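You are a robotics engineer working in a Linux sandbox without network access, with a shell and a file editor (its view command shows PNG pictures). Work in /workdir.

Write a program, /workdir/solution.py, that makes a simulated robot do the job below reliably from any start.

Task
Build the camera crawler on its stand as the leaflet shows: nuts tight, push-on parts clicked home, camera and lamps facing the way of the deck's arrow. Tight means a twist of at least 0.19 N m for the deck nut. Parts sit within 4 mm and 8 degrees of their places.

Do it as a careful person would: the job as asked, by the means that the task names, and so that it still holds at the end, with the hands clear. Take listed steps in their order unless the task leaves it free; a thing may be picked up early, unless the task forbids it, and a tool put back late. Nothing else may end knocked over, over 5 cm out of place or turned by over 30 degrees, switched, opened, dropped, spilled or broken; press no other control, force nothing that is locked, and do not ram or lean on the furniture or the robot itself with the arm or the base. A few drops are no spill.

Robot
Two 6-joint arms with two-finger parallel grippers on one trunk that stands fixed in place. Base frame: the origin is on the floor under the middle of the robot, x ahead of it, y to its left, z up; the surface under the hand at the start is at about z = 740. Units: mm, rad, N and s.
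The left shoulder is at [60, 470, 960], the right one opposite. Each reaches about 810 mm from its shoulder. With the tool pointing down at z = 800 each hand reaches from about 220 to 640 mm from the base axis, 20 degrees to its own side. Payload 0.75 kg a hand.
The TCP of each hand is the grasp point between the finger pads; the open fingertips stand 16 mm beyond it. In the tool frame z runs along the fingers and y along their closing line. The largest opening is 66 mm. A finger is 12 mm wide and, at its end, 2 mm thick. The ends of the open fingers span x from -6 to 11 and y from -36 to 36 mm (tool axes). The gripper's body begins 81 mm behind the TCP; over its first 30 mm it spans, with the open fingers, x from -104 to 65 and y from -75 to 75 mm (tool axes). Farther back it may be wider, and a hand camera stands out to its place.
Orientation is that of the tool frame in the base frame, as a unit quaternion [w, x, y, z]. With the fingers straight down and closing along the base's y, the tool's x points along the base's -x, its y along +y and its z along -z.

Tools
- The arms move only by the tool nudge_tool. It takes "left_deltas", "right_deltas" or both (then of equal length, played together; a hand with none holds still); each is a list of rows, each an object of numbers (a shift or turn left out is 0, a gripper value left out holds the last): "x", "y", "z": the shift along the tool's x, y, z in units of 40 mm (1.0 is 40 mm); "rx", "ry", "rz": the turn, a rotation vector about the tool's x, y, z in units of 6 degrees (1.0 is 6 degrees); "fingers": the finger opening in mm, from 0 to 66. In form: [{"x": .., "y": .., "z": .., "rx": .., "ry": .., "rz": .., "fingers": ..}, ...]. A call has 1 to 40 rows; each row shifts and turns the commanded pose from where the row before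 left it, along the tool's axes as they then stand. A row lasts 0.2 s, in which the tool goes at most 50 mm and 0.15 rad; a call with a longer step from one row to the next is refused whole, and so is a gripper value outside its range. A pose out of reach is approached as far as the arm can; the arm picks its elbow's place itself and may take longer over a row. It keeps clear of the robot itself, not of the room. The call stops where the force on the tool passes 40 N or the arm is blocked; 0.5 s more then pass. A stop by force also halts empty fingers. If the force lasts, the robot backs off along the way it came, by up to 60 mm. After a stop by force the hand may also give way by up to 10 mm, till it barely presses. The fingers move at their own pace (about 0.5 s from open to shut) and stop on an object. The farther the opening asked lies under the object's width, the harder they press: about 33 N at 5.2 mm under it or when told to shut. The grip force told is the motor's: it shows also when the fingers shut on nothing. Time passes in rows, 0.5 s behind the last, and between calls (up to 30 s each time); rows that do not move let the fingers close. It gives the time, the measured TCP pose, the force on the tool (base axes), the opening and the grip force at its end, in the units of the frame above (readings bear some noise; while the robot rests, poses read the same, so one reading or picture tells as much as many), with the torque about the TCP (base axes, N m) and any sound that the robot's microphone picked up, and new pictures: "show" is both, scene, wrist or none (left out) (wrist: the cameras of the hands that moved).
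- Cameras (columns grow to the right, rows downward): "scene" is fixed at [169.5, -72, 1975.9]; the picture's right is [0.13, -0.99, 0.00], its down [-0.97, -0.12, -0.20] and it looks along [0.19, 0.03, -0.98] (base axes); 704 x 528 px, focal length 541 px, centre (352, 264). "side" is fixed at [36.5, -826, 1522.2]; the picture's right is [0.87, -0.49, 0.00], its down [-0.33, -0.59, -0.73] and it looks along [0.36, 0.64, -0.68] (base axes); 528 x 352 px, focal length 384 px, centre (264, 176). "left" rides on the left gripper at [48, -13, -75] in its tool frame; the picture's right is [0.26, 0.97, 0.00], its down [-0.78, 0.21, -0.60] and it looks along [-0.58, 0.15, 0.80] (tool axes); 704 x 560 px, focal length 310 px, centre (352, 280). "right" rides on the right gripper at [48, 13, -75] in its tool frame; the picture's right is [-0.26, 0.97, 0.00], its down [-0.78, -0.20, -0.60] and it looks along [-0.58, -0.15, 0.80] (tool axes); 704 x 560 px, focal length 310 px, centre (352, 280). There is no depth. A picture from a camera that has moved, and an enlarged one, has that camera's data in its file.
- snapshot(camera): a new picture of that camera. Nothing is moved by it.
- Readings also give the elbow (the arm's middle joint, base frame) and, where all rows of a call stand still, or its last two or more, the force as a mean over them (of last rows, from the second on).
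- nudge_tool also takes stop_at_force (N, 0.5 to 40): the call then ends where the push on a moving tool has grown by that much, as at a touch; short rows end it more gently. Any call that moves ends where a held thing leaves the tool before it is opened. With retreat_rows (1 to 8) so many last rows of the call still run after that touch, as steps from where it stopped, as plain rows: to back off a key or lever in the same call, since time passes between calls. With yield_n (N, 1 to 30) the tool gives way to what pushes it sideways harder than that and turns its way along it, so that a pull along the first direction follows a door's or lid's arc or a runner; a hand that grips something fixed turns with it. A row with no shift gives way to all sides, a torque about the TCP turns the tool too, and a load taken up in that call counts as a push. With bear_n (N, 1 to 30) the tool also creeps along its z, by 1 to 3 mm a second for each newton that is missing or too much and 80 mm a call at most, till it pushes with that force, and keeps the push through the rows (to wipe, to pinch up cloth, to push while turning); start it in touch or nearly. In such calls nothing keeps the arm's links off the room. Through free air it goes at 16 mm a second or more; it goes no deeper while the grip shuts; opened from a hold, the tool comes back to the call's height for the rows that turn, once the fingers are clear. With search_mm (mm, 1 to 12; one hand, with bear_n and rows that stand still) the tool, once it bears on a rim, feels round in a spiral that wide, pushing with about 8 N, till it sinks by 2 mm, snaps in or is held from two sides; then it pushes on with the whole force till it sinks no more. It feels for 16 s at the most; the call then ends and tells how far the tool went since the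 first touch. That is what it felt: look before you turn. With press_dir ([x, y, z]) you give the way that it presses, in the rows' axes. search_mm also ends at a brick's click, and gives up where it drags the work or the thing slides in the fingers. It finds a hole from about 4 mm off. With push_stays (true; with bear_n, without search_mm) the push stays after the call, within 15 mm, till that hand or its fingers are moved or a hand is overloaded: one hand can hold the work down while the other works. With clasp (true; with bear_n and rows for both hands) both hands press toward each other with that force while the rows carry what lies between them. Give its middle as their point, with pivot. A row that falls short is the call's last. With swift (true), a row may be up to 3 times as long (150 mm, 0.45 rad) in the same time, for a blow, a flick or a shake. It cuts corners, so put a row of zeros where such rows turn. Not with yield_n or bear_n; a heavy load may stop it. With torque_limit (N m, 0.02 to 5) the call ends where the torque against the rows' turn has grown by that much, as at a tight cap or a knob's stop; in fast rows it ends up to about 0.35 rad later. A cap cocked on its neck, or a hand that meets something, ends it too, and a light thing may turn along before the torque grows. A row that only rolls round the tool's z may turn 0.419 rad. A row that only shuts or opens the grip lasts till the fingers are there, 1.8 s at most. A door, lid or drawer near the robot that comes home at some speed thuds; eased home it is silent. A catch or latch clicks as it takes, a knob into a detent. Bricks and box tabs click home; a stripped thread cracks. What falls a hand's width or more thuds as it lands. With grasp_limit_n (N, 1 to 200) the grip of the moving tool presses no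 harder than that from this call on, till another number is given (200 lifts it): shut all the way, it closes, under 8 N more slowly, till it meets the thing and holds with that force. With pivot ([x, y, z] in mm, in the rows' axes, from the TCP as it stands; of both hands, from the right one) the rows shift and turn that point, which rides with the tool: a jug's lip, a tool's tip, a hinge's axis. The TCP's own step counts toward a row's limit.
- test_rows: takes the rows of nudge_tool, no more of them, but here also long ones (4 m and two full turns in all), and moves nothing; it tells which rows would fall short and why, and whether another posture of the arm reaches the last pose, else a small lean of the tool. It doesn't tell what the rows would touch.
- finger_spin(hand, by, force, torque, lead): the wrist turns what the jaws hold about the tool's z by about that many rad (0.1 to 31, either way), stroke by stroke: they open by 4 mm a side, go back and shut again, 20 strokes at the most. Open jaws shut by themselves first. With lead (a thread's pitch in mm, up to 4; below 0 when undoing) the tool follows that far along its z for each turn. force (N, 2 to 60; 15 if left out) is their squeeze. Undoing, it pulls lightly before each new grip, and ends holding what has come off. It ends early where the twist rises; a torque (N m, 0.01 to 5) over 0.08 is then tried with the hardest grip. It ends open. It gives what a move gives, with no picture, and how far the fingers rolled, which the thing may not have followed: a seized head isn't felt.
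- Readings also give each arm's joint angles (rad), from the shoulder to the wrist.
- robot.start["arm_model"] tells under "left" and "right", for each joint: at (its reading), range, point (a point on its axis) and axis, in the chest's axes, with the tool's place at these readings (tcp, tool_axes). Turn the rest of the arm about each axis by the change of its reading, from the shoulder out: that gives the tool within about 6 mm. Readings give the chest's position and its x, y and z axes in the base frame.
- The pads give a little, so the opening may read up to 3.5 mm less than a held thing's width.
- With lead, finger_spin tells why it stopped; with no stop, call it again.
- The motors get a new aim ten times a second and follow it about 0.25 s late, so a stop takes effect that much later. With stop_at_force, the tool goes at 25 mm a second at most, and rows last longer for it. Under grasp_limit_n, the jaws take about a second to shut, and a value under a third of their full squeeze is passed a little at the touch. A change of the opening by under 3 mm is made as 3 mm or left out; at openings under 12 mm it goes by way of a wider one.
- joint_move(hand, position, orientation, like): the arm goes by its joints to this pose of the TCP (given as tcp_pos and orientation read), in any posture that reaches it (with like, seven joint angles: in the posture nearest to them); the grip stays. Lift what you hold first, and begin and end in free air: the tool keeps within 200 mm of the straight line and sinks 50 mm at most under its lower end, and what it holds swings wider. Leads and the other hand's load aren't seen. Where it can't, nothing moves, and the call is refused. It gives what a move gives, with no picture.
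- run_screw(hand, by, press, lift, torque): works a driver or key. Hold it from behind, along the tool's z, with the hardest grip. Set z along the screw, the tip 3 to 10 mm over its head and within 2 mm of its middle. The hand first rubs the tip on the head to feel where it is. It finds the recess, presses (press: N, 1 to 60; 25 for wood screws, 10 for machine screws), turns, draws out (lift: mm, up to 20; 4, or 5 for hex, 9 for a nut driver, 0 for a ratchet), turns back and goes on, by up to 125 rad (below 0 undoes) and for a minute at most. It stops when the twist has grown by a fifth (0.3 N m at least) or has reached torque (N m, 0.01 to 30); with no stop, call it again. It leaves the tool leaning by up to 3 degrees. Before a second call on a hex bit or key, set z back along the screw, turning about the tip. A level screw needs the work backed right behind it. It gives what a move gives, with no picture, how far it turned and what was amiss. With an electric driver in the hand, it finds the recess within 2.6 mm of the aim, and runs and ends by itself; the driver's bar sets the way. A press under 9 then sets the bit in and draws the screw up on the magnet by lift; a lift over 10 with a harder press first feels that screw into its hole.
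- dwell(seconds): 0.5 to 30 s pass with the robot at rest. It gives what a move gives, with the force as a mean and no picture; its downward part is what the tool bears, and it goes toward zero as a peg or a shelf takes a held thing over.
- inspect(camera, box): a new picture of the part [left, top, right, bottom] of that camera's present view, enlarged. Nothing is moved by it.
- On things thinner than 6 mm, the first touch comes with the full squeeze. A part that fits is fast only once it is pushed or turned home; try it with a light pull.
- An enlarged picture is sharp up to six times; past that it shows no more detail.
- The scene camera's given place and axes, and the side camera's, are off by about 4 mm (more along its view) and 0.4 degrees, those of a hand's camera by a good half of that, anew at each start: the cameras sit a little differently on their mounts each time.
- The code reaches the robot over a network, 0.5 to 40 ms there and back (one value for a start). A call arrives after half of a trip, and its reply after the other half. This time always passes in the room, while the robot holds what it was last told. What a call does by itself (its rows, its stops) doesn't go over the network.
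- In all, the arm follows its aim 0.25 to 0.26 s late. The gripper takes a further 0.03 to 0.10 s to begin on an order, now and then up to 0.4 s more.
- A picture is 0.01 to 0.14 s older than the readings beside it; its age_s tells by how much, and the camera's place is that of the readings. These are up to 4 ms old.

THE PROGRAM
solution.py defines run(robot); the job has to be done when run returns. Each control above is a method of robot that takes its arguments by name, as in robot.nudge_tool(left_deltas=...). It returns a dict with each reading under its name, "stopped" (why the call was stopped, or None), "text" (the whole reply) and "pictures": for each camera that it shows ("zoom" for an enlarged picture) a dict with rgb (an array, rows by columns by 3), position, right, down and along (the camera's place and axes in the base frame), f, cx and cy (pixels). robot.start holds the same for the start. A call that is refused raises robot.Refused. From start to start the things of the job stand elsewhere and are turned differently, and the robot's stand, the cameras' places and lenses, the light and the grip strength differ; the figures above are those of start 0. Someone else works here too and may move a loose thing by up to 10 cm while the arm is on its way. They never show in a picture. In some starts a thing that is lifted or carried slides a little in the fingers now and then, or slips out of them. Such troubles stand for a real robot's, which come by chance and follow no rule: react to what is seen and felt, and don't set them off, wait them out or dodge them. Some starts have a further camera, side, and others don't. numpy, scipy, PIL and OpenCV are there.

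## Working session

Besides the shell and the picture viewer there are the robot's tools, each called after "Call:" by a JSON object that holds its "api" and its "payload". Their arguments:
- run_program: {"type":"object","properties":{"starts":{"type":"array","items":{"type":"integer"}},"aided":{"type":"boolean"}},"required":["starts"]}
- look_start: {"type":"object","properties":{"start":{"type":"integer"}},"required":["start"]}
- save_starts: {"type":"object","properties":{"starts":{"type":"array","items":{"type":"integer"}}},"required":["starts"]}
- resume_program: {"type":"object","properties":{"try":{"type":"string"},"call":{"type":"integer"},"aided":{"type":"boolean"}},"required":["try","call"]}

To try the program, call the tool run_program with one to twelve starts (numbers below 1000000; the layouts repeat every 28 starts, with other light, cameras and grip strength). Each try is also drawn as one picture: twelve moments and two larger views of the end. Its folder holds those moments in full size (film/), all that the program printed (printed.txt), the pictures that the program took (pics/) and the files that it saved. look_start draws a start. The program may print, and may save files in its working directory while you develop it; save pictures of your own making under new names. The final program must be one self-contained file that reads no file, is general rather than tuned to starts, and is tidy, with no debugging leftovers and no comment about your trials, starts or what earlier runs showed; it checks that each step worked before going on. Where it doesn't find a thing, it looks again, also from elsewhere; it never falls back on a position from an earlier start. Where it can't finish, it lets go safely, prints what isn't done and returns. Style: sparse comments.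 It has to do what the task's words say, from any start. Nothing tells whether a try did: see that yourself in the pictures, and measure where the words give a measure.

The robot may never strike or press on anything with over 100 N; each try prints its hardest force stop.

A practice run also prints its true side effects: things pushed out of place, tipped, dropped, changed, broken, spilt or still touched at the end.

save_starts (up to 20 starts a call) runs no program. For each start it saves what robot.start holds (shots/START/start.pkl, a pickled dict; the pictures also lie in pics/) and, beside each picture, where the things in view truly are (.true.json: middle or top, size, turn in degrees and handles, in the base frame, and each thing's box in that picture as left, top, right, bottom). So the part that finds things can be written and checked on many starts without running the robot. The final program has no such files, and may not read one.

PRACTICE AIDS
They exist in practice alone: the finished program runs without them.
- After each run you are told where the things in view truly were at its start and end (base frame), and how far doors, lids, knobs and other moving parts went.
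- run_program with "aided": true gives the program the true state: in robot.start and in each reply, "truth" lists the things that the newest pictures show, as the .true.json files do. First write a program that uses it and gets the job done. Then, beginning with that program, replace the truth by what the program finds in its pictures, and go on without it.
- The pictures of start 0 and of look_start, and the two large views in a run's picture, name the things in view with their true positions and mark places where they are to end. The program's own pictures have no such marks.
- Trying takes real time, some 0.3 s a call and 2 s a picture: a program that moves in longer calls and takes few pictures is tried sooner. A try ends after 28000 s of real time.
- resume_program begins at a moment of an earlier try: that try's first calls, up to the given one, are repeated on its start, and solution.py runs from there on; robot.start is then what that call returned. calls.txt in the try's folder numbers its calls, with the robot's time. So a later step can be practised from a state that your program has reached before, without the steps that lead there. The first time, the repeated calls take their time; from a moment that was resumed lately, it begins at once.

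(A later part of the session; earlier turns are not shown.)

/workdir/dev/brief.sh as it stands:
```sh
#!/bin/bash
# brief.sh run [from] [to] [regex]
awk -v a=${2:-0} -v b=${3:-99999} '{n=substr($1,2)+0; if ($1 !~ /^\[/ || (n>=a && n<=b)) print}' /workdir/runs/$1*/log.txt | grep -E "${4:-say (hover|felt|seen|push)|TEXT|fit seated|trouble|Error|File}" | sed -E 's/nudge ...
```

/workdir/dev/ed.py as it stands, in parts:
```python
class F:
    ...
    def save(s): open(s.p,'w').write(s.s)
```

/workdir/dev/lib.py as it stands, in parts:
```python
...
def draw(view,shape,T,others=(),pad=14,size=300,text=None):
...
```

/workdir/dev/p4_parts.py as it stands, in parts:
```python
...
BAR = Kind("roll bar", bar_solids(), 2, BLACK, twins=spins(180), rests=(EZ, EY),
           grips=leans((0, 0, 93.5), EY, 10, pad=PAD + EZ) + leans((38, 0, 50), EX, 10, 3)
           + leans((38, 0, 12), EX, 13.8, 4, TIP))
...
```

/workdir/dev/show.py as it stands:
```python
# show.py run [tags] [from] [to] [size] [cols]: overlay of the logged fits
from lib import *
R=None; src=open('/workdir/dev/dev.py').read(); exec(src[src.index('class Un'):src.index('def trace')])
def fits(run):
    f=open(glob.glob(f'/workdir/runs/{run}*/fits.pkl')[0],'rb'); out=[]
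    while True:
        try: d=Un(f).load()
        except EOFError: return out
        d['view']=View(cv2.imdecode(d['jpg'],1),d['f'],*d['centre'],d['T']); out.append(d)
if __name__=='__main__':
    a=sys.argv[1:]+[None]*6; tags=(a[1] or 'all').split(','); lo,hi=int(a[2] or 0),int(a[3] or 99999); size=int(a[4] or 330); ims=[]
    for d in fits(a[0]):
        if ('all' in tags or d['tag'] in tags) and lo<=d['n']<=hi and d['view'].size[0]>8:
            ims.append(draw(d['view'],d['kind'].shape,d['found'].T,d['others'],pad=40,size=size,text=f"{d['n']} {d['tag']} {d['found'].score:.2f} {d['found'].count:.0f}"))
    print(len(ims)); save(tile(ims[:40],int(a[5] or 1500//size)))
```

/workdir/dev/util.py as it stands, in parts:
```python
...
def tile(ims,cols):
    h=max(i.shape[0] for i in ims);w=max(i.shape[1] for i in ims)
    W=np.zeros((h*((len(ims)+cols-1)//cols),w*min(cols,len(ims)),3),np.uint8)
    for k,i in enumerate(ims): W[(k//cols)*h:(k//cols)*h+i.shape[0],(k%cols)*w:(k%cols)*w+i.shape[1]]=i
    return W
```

View /workdir/pics/m.png

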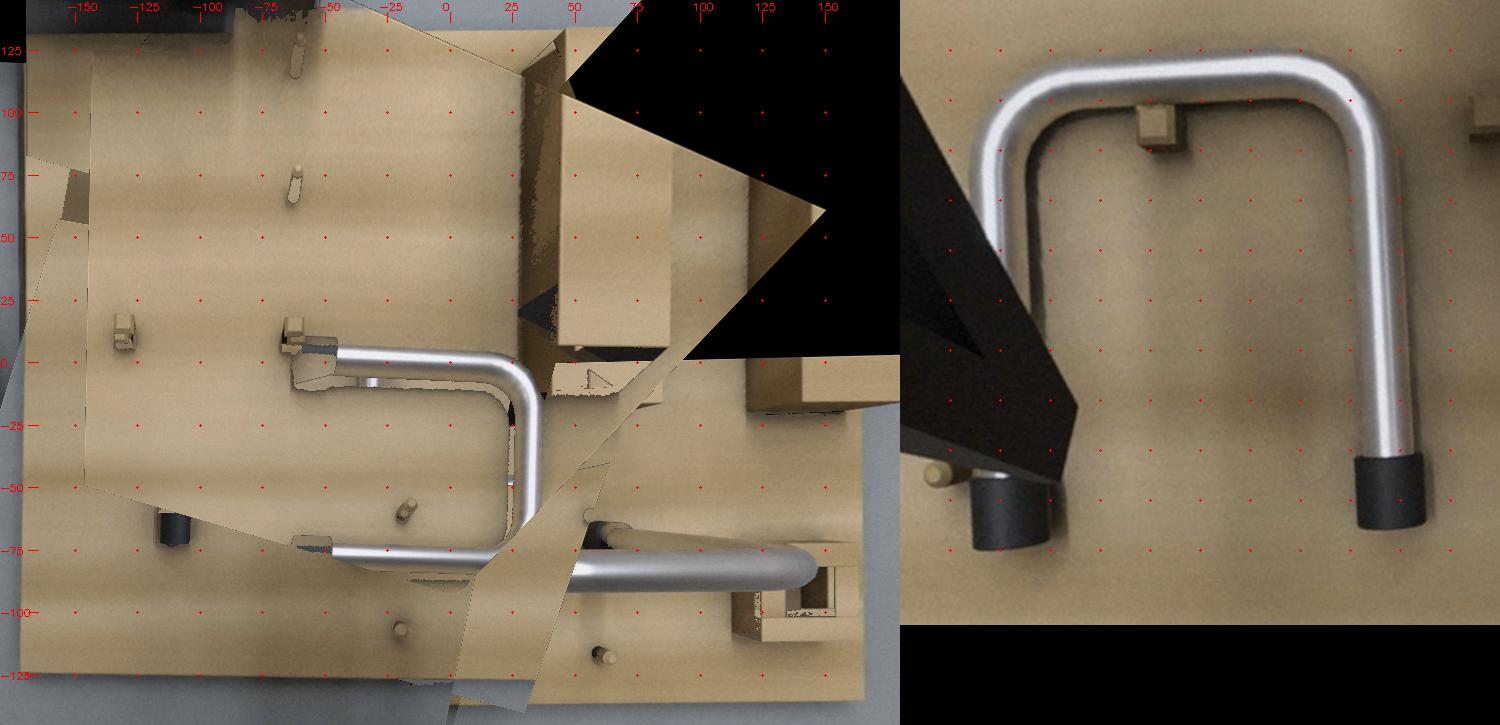

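```bash
cd /workdir/dev; python3 - <<'E'
from show import *
ims=[]
for run in ('037_start1010','037_start1009'):
  for d in fits(run):
    if d['tag']=='seated' and d['kind'] is BAR: ims.append(draw(d['view'],d['kind'].shape,d['found'].T,d['others'],pad=20,size=500,text=f"{d['n']} {d['tag']} {d['found'].score:.2f} {d['found'].count:.0f}"))
save(tile(ims[:6],3))
E
```

```text
(no output)
```

View /workdir/pics/m.png

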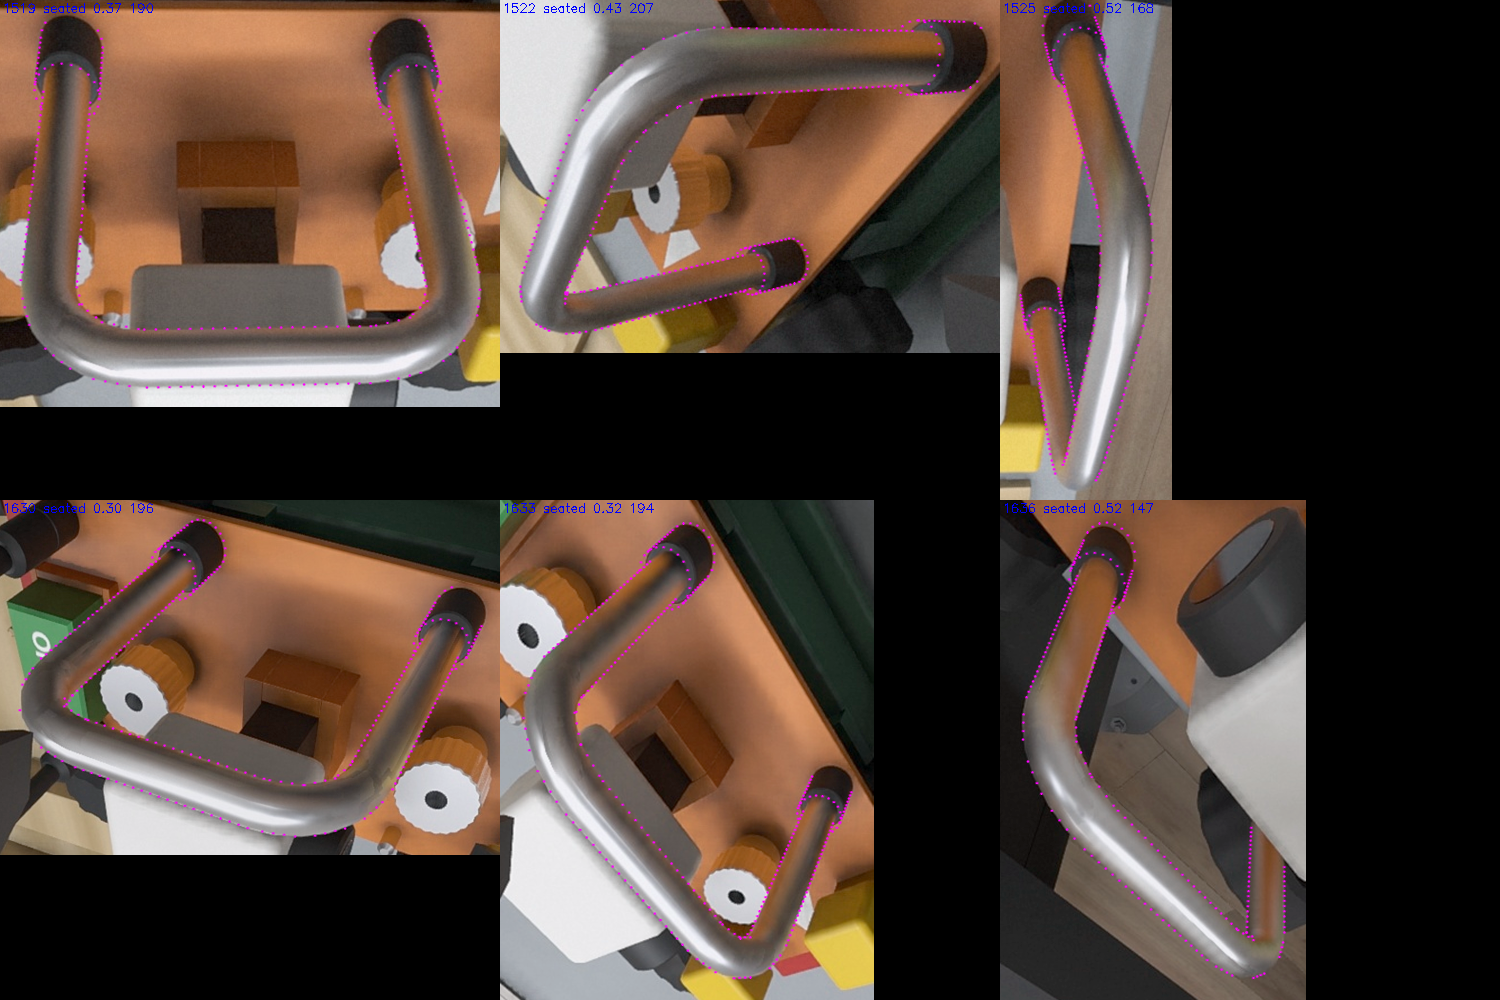

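```bash
cd /workdir/dev; ./brief.sh 037_start1011 268 280 "pinch|fit |TROUBLE|TEXT" 200 | grep -v "fit stays"; ./brief.sh 037_start1011 615 780 "pinch|fit |TROUBLE|TEXT|truth" 200 | grep -v "fit stays" | head -50; grep survey /workdir/runs/037_start1011/log.txt | python3 -c "
import sys,ast
for l in sys.stdin:
    n,rest=l.split(' survey '); print(n,[p for k,p in ast.literal_eval(rest) if k=='deck'])"
```

```text
[270] fit look wheel unit 0.55 206 [-0.9 -0. -0.3 -0. 0.2 1.1]
[278] pinch 0.00 34.00 [ 1.5 0.5 -1.7 0.1 -0.5 -0.1]
[278] TROUBLE the grip missed @ ['advance', 'fit_next', 'take', 'pinch'] 
[620] fit base chassis 0.55 278 [ 1.6 -1.5 -0.4 -0. -0.1 0. ]
[621] fit seated bumper 0.71 149 [-0.2 0.5 1.1 -0. 0.9 -0.7]
[622] truth [('stand', 330.0, -9.0, -105.0, 0, [740.0, 796.0]), ('chassis', 330.0, -10.0, -105.0, 0, [786.0, 847.0]), ('bumper', 359.0, 99.0, 75.0, 180, [796.0, 816.0])] model [357.4 99. 805.7] 76
[624] fit look deck 0.49 512 [-0.4 -0.5 0. -0. 0.1 -0. ]
[632] pinch 29.70 30.60 [-0.4 0.1 0.6 0.2 0.1 0. ]
[635] fit held deck 0.57 272 [-0. -0.2 0.4 0.2 -0. 0. ]
[637] fit held deck 0.65 273 [ 0. 0. 0. -0. 0.1 -0. ]
[638] fit base chassis 0.51 47 [ 2.5 0.8 -0.1 0. -0. 1.7]
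[640] fit held deck 0.65 273 [-0. -0. -0. 0. 0. 0.]
[641] fit base chassis 0.64 44 [ 0.7 0.5 -0. -0. -0. 0.5]
[641] TROUBLE the crawler is not where it was @ ['advance', 'fit_next', 'insert'] 
[643] fit held deck 0.63 273 [ 0. 0. -0. 0. -0. -0.]
[645] fit held deck 0.57 273 [ 0.1 -0. 0. -0. 0. 0. ]
[664] fit look deck nut 0.35 76 [ 7.6 4.7 -0.8 3.3 -1. 0.4]
[666] fit look deck nut 0.36 76 [ 0.5 -0.4 -1.4 0.5 -0.4 -0.6]
[674] pinch 0.00 24.60 [0.4 0.1 0.4 0.3 0. 0.1]
[674] TROUBLE the grip missed @ ['advance', 'put_aside', 'take', 'pinch'] 
[691] fit look deck nut 0.35 75 [ 8. 4.2 -1.2 3.5 -1. -0. ]
[693] fit look deck nut 0.29 78 [-0.6 -3.6 -3. 1. -0.6 -0.3]
[693] TROUBLE the deck nut is not where it was @ ['advance', 'put_aside', 'take', 'approach'] 
[710] fit base chassis 0.70 279 [-0.5 -0.1 0.2 0.1 -0. -0.1]
[711] fit seated wheel unit 0.56 234 [ 0. 0.4 -0.5 0.4 -0.3 0.1]
[712] truth [('stand', 330.0, -9.0, -105.0, 0, [740.0, 796.0]), ('chassis', 330.0, -10.0, -105.0, 0, [786.0, 847.0]), ('unit', 350.0, -96.0, 75.0, 0, [772.0, 848.0])] model [349.6 -96.5 810. ] -104
[714] fit base chassis 0.77 200 [ 0.5 -0.1 0.1 -0.1 -0.1 -0.1]
[715] fit seated wheel unit 0.46 218 [-0.4 0.3 -0.4 -0.1 -0. 0.1]
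[716] truth [('stand', 330.0, -9.0, -105.0, 0, [740.0, 796.0]), ('chassis', 330.0, -10.0, -105.0, 0, [786.0, 847.0]), ('unit', 270.0, -75.0, -105.0, 0, [772.0, 848.0])] model [269.9 -75.9 810. ] 76
[718] fit base chassis 0.72 209 [ 0.2 0.7 -0.1 -0. 0. 0.2]
[719] fit seated wheel unit 0.62 170 [-0.9 1.6 -1.1 -1. 2.2 1.2]
[720] truth [('stand', 330.0, -9.0, -105.0, 0, [740.0, 796.0]), ('chassis', 330.0, -10.0, -105.0, 0, [786.0, 847.0]), ('unit', 389.0, 55.0, 75.0, 0, [772.0, 848.0])] model [388.9 55.4 809.8] -104
[722] fit base chassis 0.75 291 [-0.2 -0.6 -0.3 0. -0.1 -0.2]
[723] fit seated wheel unit 0.53 228 [ 0.1 -0.3 -0.5 0.3 0.2 -0.2]
[724] truth [('stand', 330.0, -9.0, -105.0, 0, [740.0, 796.0]), ('chassis', 330.0, -10.0, -105.0, 0, [786.0, 847.0]), ('unit', 310.0, 76.0, -105.0, 0, [772.0, 848.0])] model [308.9 75.2 809.6] 76
[726] fit base chassis 0.78 401 [ 0.2 -0.2 0.2 0.1 0. 0.2]
[727] fit seated battery 0.65 176 [-0. -0.3 0.4 -0.1 0.1 -0.2]
[728] truth [('stand', 330.0, -9.0, -105.0, 0, [740.0, 796.0]), ('chassis', 330.0, -10.0, -105.0, 0, [786.0, 847.0]), ('pack', 330.0, -11.0, -105.0, 0, [800.0, 827.0])] model [329.6 -10.9 813.7] 76
[730] fit base chassis 0.66 302 [-0. 0.5 0.1 0.2 -0. -0.1]
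[731] fit seated bumper 0.57 149 [-0.9 -0.8 1.3 -0.2 0.8 0.3]
[732] truth [('stand', 330.0, -9.0, -105.0, 0, [740.0, 796.0]), ('chassis', 330.0, -10.0, -105.0, 0, [786.0, 847.0]), ('bumper', 301.0, -120.0, -105.0, 0, [796.0, 816.0])] model [ 301.5 -119.8 805.7] 
[735] fit base chassis 0.60 224 [-0.5 -0.4 -0.5 -0.1 -0. 0.1]
[736] fit seated bumper 0.67 149 [ 0.1 0.9 1.4 -0.2 -1. 0.8]
[737] truth [('stand', 330.0, -9.0, -105.0, 0, [740.0, 796.0]), ('chassis', 330.0, -10.0, -105.0, 0, [786.0, 847.0]), ('bumper', 359.0, 99.0, 75.0, 180, [796.0, 816.0])] model [356.9 98.8 805.3] 76
[739] fit look deck nut 0.35 78 [ 7.5 4.8 -0.5 3.5 -1. 0.4]
[741] fit look deck nut 0.29 71 [-0.8 -4. -4.3 2.3 -0.9 1.7]
[741] TROUBLE the deck nut is not where it was @ ['advance', 'put_aside', 'take', 'approach'] 
[758] fit look deck nut 0.29 50 [ 6.2 3.4 -0.5 -0.8 -0. -2.9]
[758] TROUBLE the deck nut is not where it was @ ['advance', 'put_aside', 'take', 'approach'] 
[775] fit look deck nut 0.30 51 [ 6. 3. -0.8 -2. 0.1 -3. ]
[775] TROUBLE the deck nut is not where it was @ ['advance', 'put_aside', 'take', 'approach'] 
[12] [[545.0, 360.0, 769.0], [267.0, -221.0, 753.0], [738.0, 794.0, 753.0]]
[293] [[542.0, 359.0, 769.0], [266.0, -223.0, 753.0], [494.0, -371.0, 761.0]]
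[662] [[542.0, 359.0, 769.0], [266.0, -223.0, 753.0], [359.0, 63.0, 838.0]]
[689] [[542.0, 359.0, 769.0], [266.0, -223.0, 753.0], [359.0, 63.0, 838.0]]
[708] [[542.0, 359.0, 769.0], [266.0, -223.0, 753.0], [359.0, 63.0, 838.0]]
[756] [[542.0, 359.0, 769.0], [266.0, -223.0, 753.0], [360.0, 63.0, 837.0]]
[773] [[542.0, 359.0, 769.0], [266.0, -223.0, 753.0], [360.0, 63.0, 837.0]]
[790] [[542.0, 359.0, 769.0], [266.0, -223.0, 753.0], [734.0, 793.0, 753.0]]
[973] [[592.0, -388.0, 752.0]]
[992] [[592.0, -388.0, 752.0]]
[1013] [[470.0, -372.0, 761.0]]
[1060] [[592.0, -389.0, 752.0]]
[1077] [[718.0, 804.0, 752.0]]
[1094] [[696.0, 842.0, 752.0]]
[1111] [[622.0, -414.0, 753.0]]
[1138] [[593.0, -388.0, 751.0]]
```

```bash
cd /workdir/dev; sed -n 262,330p p6_find.py
```

```text
        found = []
        for n, rest in enumerate(kind.rests):
            ground = self.small.on_level(seed, TABLE + 4 + apply(rest, kind.shape.middle)[2]) * (1, 1, 0) + (0, 0, TABLE + 4)
            tried = []
            for yaw in yaws:
                T = frame(ground) @ turn(EZ, yaw) @ rest
                if tried and (np.abs((T @ kind.twins)[:, None, :3, :3] - tried).max((2, 3)) < 0.02).any():
                    continue
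                tried.append(T[:3, :3])
                mask = (lens.render([(kind.shape, T)])[..., None] == paints).astype(np.float32)
                _, best, _, at = cv2.minMaxLoc(cv2.matchTemplate(window, mask, cv2.TM_CCORR))
                c = apply(T, kind.shape.middle)
                found.append(Find(best * (1 - 0.01 * n), frame(lens.on_level(lens.pixels(c) + at - r, c[2]) - c) @ T))
        return sorted(found, key=lambda f: -f.merit)

    def lay(self, kind, T, terrain):
        """The pose slid along the line of sight till it lies on the terrain."""
        for _ in range(2):
            sight, points = apply(T, kind.shape.middle) - self.view.T[:3, 3], apply(T, kind.shape.skin)
            sunk = np.sort(terrain.under(points) - points[:, 2])[-4] if kind not in FIXTURES else TABLE - T[2, 3]
            T = frame(sight * sunk / sight[2]) @ T
        return T

    def refine(self, kind, T, mm):
        others = [(t.shape, t.T) for t in self.known if t.kind not in FIXTURES and norm(t.middle - T[:3, 3]) < 250]
        flat = kind in (*FIXTURES, STAND)
        prior = spread((15, 15, 0.1), (0.05, 0.05, 8)) if flat else spread((10, 10, 2), 3 if kind is NUT else 9)
        return seek(self.view.shrunk(kind.shape.reach / 150 / self.view.grain(T[:3, 3])), kind.shape, T, prior, others + self.view.hidden, mm,
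                    (-5, 0, 5) if kind in (STAND, CHASSIS, DECK) else (0,))

    def shortlist(self, kind, count, thorough):
        """Rough poses that are worth fitting."""
        if kind is NUT:
            places = [frame(self.small.on_level(seed, TABLE + 20) - (0, 0, 20)) for seed in self.seeds(kind, count + 4)]
            ways = [kind.rests[0], kind.rests[2]] + [S @ kind.rests[1] for S in spins(20) if thorough]
            return [T @ way for T in places for way in ways]
        seeds = self.seeds(kind, count + (kind is RACK if kind in FIXTURES else 3 + 3 * thorough))
        if kind is RACK:
            seeds = sorted(seeds, key=lambda seed: self.small.on_level(seed, TABLE)[1])[:1]
        pools = [self.guesses(kind, seed) for seed in seeds]
        poses = []
        for pool in pools:
            picked = []
            for merit, T in pool:
                if merit < max(0.75 * pool[0].merit, 0.35 * max(p[0].merit for p in pools)) or len(picked) > len(kind.rests):
                    break
                if all(norm(gap(kind.twin_near(T, S), S) * (1, 1, 1, 50, 50, 50)) > 20 for S in picked):
                    picked.append(T)
            poses += picked
        return poses

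    def take(self, kind, count, poses, mm, lenient=False):
        """Fit the poses and accept up to count of them."""
        pool, things = [], []
        for T in poses:
            F = self.refine(kind, T, mm)
            least = (0.12 if kind in FIXTURES else 0.58 if kind is NUT else 0.3) * (0.7 if lenient else 1)
            if F.score > least:
                merit = (F.score - 0.8 * least) * F.count * (1 if kind is NUT else self.support(kind, F.T))
                pool += [Find(merit * (1 + 0.45 * marked(self.view, kind, S)), S) for S in lookalikes(kind, F.T)]
        for merit, T in sorted(pool, key=lambda f: -f.merit):
            thing = Thing(kind, T)
            uv = self.small.pixels(apply(T, kind.shape.skin)).clip(0, self.small.size - 1).astype(int)
            if len(things) < count and merit > 0.3 * max(f.merit for f in pool) > 0 and (kind in FIXTURES or self.open[uv[:, 1], uv[:, 0]].mean() > 0.5):
                things.append(thing)
                self.accept(thing)
        return things

    def find(self, kind, count):
```

```bash
cd /workdir/dev; wc -l p*.py; cat mk.sh; cat ed.py; cat p1_geom.py
```

```text
   222 p1_geom.py
   291 p2_vision.py
    54 p3_kin.py
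   184 p4_parts.py
   274 p5_arm.py
   344 p6_find.py
   522 p7_plan.py
   817 p8_job.py
   142 pm.py
  2850 total
#!/bin/bash
# mk.sh [try call] [experiment.py] : dev build of solution.py
cd /workdir/dev; (echo 'import os; os.environ["OMP_NUM_THREADS"] = os.environ["OPENBLAS_NUM_THREADS"] = "1"'; cat p[1-9]_*.py dev.py; echo 'cv2.setNumThreads(1)') > ../solution.py
if [ -n "$2" ]; then echo "RESUME = ('$1', $2)" >> ../solution.py; shift 2; fi
if [ -n "$1" ]; then cat $1 >> ../solution.py; fi
python3 -m py_compile ../solution.py
class F:
    def __init__(s,n):
        import glob; s.p=glob.glob(f'/workdir/dev/p{n}_*.py')[0] if isinstance(n,int) else n; s.s=open(s.p).read()
    def sub(s,a,b,n=1):
        assert s.s.count(a)>=1,a
        assert n==0 or s.s.count(a)==n,(s.s.count(a),a)
        s.s=s.s.replace(a,b); s.save(); return s
    def cut(s,a,b,new):
        i=s.s.index(a); j=s.s.index(b,i) if b else len(s.s); s.s=s.s[:i]+new+s.s[j:]; s.save(); return s
    def save(s): open(s.p,'w').write(s.s)
import itertools
from collections import namedtuple
from contextlib import suppress
from functools import cached_property, lru_cache

import cv2
import numpy as np
from scipy.optimize import least_squares, linear_sum_assignment
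from scipy.spatial import ConvexHull, cKDTree
from scipy.spatial.transform import Rotation

EX, EY, EZ = np.eye(3)
DEG = np.pi / 180
TABLE = 740.0


# ---------------------------------------------------------------- frames

def unit(v):
    v = np.asarray(v, float)
    return v / (np.linalg.norm(v, axis=-1, keepdims=True) + 1e-12)


def norm(v):
    return float(np.linalg.norm(v))


def rot(vector):
    return cv2.Rodrigues(np.asarray(vector, float))[0]


def rotvec(R):
    return Rotation.from_matrix(R[:3, :3]).as_rotvec()


def frame(p=(0, 0, 0), R=None):
    T = np.eye(4)
    T[:3, 3] = p
    if R is not None:
        T[:3, :3] = R
    return T


def shift(x=0.0, y=0.0, z=0.0):
    return frame((x, y, z))


def turn(axis, degrees):
    return frame(R=rot(np.asarray(axis) * degrees * DEG))


def inv(T):
    return frame(-T[:3, :3].T @ T[:3, 3], T[:3, :3].T)


def apply(T, points):
    return np.asarray(points, float) @ T[:3, :3].T + T[:3, 3]


def moved(T, step):
    """T shifted by step[:3] and turned by step[3:] about its own origin, in the outer axes."""
    return frame(T[:3, 3] + step[:3], rot(step[3:]) @ T[:3, :3])


def gap(A, B):
    """The step that takes A to B."""
    return np.r_[B[:3, 3] - A[:3, 3], rotvec(B[:3, :3] @ A[:3, :3].T)]


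def angle(a, b):
    return float(np.degrees(np.arccos(np.clip(unit(a) @ unit(b), -1, 1))))


def align(a, b):
    """The least turn that takes direction a to b."""
    return rot(unit(np.cross(a, b)) * angle(a, b) * DEG)


def heading(T):
    return float(np.degrees(np.arctan2(T[1, 0] - T[0, 1], T[0, 0] + T[1, 1])))


def skew(v):
    return np.array([[0, -v[2], v[1]], [v[2], 0, -v[0]], [-v[1], v[0], 0.0]])


# ---------------------------------------------------------------- solids

Solid = namedtuple("Solid", "planes corners paint axis radius rounding")


def hull(points, paint, rounding=0.0):
    points = np.asarray(points, float)
    faces = ConvexHull(points).equations
    planes = faces[np.unique(faces.round(5) + 0.0, axis=0, return_index=True)[1]]
    return Solid(planes, points, paint, None, 0.0, rounding)


def box(xs, ys, zs, paint, rounding=0.0):
    return hull(list(itertools.product(xs, ys, zs)), paint, rounding)


def rod(a, b, radius, paint, rims=True):
    a, b = np.array(a, float), np.array(b, float)
    w = unit(b - a)
    u = unit(np.cross(w, EZ if abs(w[2]) < 0.9 else EX))
    corners = [c + radius * (i * u + j * np.cross(w, u)) for c in (a, b) for i in (-1, 1) for j in (-1, 1)]
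    planes = np.array([np.r_[-w, w @ a], np.r_[w, -w @ b]])
    return Solid(planes, np.array(corners), paint, (a, b), radius, 0.0 if rims else 1.0)


def peg(x, y, zs, radius, paint):
    return rod((x, y, zs[0]), (x, y, zs[1]), radius, paint)


def walls(x, y, inner, thick, zs, paint):
    (a, b), t = inner, thick
    return [box((x + s * a, x + s * (a + t)), (y - b - t, y + b + t), zs, paint) for s in (-1, 1)] + \
           [box((x - a, x + a), (y + s * b, y + s * (b + t)), zs, paint) for s in (-1, 1)]


def solid_edges(s, pitch):
    """Rows of point, tangent, two face normals, rounding and radius along the solid's edges."""
    def along(a, b, n1, n2, rounding, radius):
        t = (np.arange(n := max(2, round(norm(b - a) / pitch)))[:, None] + 0.5) / n
        return np.c_[a + t * (b - a), np.tile(np.r_[unit(b - a), n1, n2, rounding, radius], (n, 1))]

    rows = []
    if s.axis is None:
        on = np.abs(s.corners @ s.planes[:, :3].T + s.planes[:, 3]) < 1e-4
        for i, j in itertools.combinations(range(len(s.corners)), 2):
            faces = np.flatnonzero(on[i] & on[j])
            if len(faces) == 2 and norm(s.corners[i] - s.corners[j]) > 1:
                rows.append(along(s.corners[i], s.corners[j], *s.planes[faces, :3], s.rounding, 0))
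        return np.vstack(rows)
    a, b = s.axis
    w = unit(b - a)
    if norm(b - a) > 1:
        rows += [along(a, b, w, w, 0, side * s.radius) for side in (-1, 1)]
    if not s.rounding:
        n = max(12, round(2 * np.pi * s.radius / pitch))
        u, t = unit(s.corners[2] - s.corners[0]), np.arange(n)[:, None] * 2 * np.pi / n
        out = np.cos(t) * u + np.sin(t) * np.cross(w, u)
        for c, cap in ((a, -w), (b, w)):
            rows.append(np.c_[c + s.radius * out, np.cross(w, out), out, np.tile(np.r_[cap, 0, 0], (n, 1))])
    return np.vstack(rows)


class Shape:
    """A union of convex solids, with sample points along its edges."""

    def __init__(self, solids, pitch=2.0):
        self.solids = solids
        self.planes = np.zeros((len(solids), max(len(s.planes) for s in solids), 4))
        self.planes[:, :, 3] = -1e6
        for i, s in enumerate(solids):
            self.planes[i, :len(s.planes)] = s.planes
        self.lo = np.array([s.corners.min(0) for s in solids])
        self.hi = np.array([s.corners.max(0) for s in solids])
        pick = np.array(list(itertools.product((0, 1), repeat=3)), bool)
        self.corners = np.where(pick, self.hi[:, None], self.lo[:, None])
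        self.middle = (self.lo.min(0) + self.hi.max(0)) / 2
        self.reach = norm(self.hi.max(0) - self.middle)
        self.radius = np.array([s.radius for s in solids])
        self.base = np.array([s.axis[0] if s.axis else EZ for s in solids])
        self.axis = np.array([unit(s.axis[1] - s.axis[0]) if s.axis else EZ for s in solids])
        self.paint = np.array([s.paint for s in solids])
        edges = np.vstack([solid_edges(s, pitch) for s in solids])
        both, first, second = (self.distance(edges[:, :3] + 0.02 * (i * edges[:, 6:9] + j * edges[:, 9:12])) > 0
                               for i, j in ((1, 1), (1, -1), (-1, 1)))
        tube = edges[:, 13] != 0
        hollow = ~tube & ~both & (first ^ second)
        edges[hollow & first, 9:12] *= -1
        edges[hollow & second, 6:9] *= -1
        edges[hollow, 12] = 0
        self.edges = edges[tube | hollow | (both & first & second)]
        lines = edges[edges[:, 13] > 0]
        across = unit(np.cross(lines[:, 3:6], (0.01, 1, 0.01))) * lines[:, 13:]
        diagonals = [np.linspace(a, b, int(norm(b - a) / 6)) for s in solids if s.axis is None
                     for a, b in itertools.combinations(s.corners, 2) if norm(b - a) > 120]
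        self.skin = np.vstack([edges[~tube & both, :3], *diagonals] +
                              [lines[:, :3] + s * d for s in (-1, 1) for d in (across, np.cross(across, lines[:, 3:6]))])

    def distance(self, points):
        """A lower bound of each point's distance from the shape; below zero inside."""
        d = (np.einsum("nc,mkc->nmk", points, self.planes[:, :, :3], optimize=True) + self.planes[:, :, 3]).max(2)
        tube = self.radius > 0
        if tube.any():
            off = np.linalg.norm(np.cross(points[:, None] - self.base[tube], self.axis[tube]), axis=2)
            d[:, tube] = np.maximum(d[:, tube], off - self.radius[tube])
        return d.min(1)

    def cast(self, T, rays):
        """Depth, paint and normal where rays (z = 1) from a camera meet the shape, which stands at T before it."""
        depth, paint, normal = np.full(len(rays), np.inf), np.full(len(rays), -1), np.zeros((len(rays), 3))
        c = apply(T, self.corners)
        uv = c[..., :2] / np.maximum(c[..., 2:], 0.5)
        lo, hi = uv.min(1), uv.max(1)
        near = (rays[:, :1] >= lo[:, 0]) & (rays[:, :1] <= hi[:, 0]) & (rays[:, 1:2] >= lo[:, 1]) & (rays[:, 1:2] <= hi[:, 1])
        i, j = np.nonzero(near & (c[..., 2].max(1) > 1))
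        if not len(i):
            return depth, paint, normal
        eye, d = inv(T)[:3, 3], rays[i] @ T[:3, :3]
        slope = np.einsum("nkc,nc->nk", self.planes[j, :, :3], d) + 1e-12
        t = -(self.planes[..., :3] @ eye + self.planes[..., 3])[j] / slope
        enter = np.where(slope < 0, t, -np.inf)
        face = enter.argmax(1)
        t0, t1, n = enter.max(1), np.where(slope > 0, t, np.inf).min(1), self.planes[j, face, :3]
        k = np.flatnonzero(self.radius[j] > 0)
        if len(k):
            w, o = self.axis[j[k]], eye - self.base[j[k]]
            o, e = o - w * (o * w).sum(1)[:, None], d[k] - w * (d[k] * w).sum(1)[:, None]
            a, b = (e * e).sum(1) + 1e-12, (o * e).sum(1)
            disc = b * b - a * ((o * o).sum(1) - self.radius[j[k]] ** 2)
            root = np.sqrt(np.abs(disc))
            first = np.where(disc > 0, (-b - root) / a, 1e9)
            n[k] = np.where((first > t0[k])[:, None], unit(o + first[:, None] * e), n[k])
            t0[k], t1[k] = np.maximum(t0[k], first), np.minimum(t1[k], (-b + root) / a)
        hit = np.flatnonzero((t0 < t1) & (t0 > 1))
        hit = hit[np.argsort(-t0[hit], kind="stable")]
        depth[i[hit]], paint[i[hit]], normal[i[hit]] = t0[hit], self.paint[j[hit]], n[hit] @ T[:3, :3].T
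        return depth, paint, normal
```

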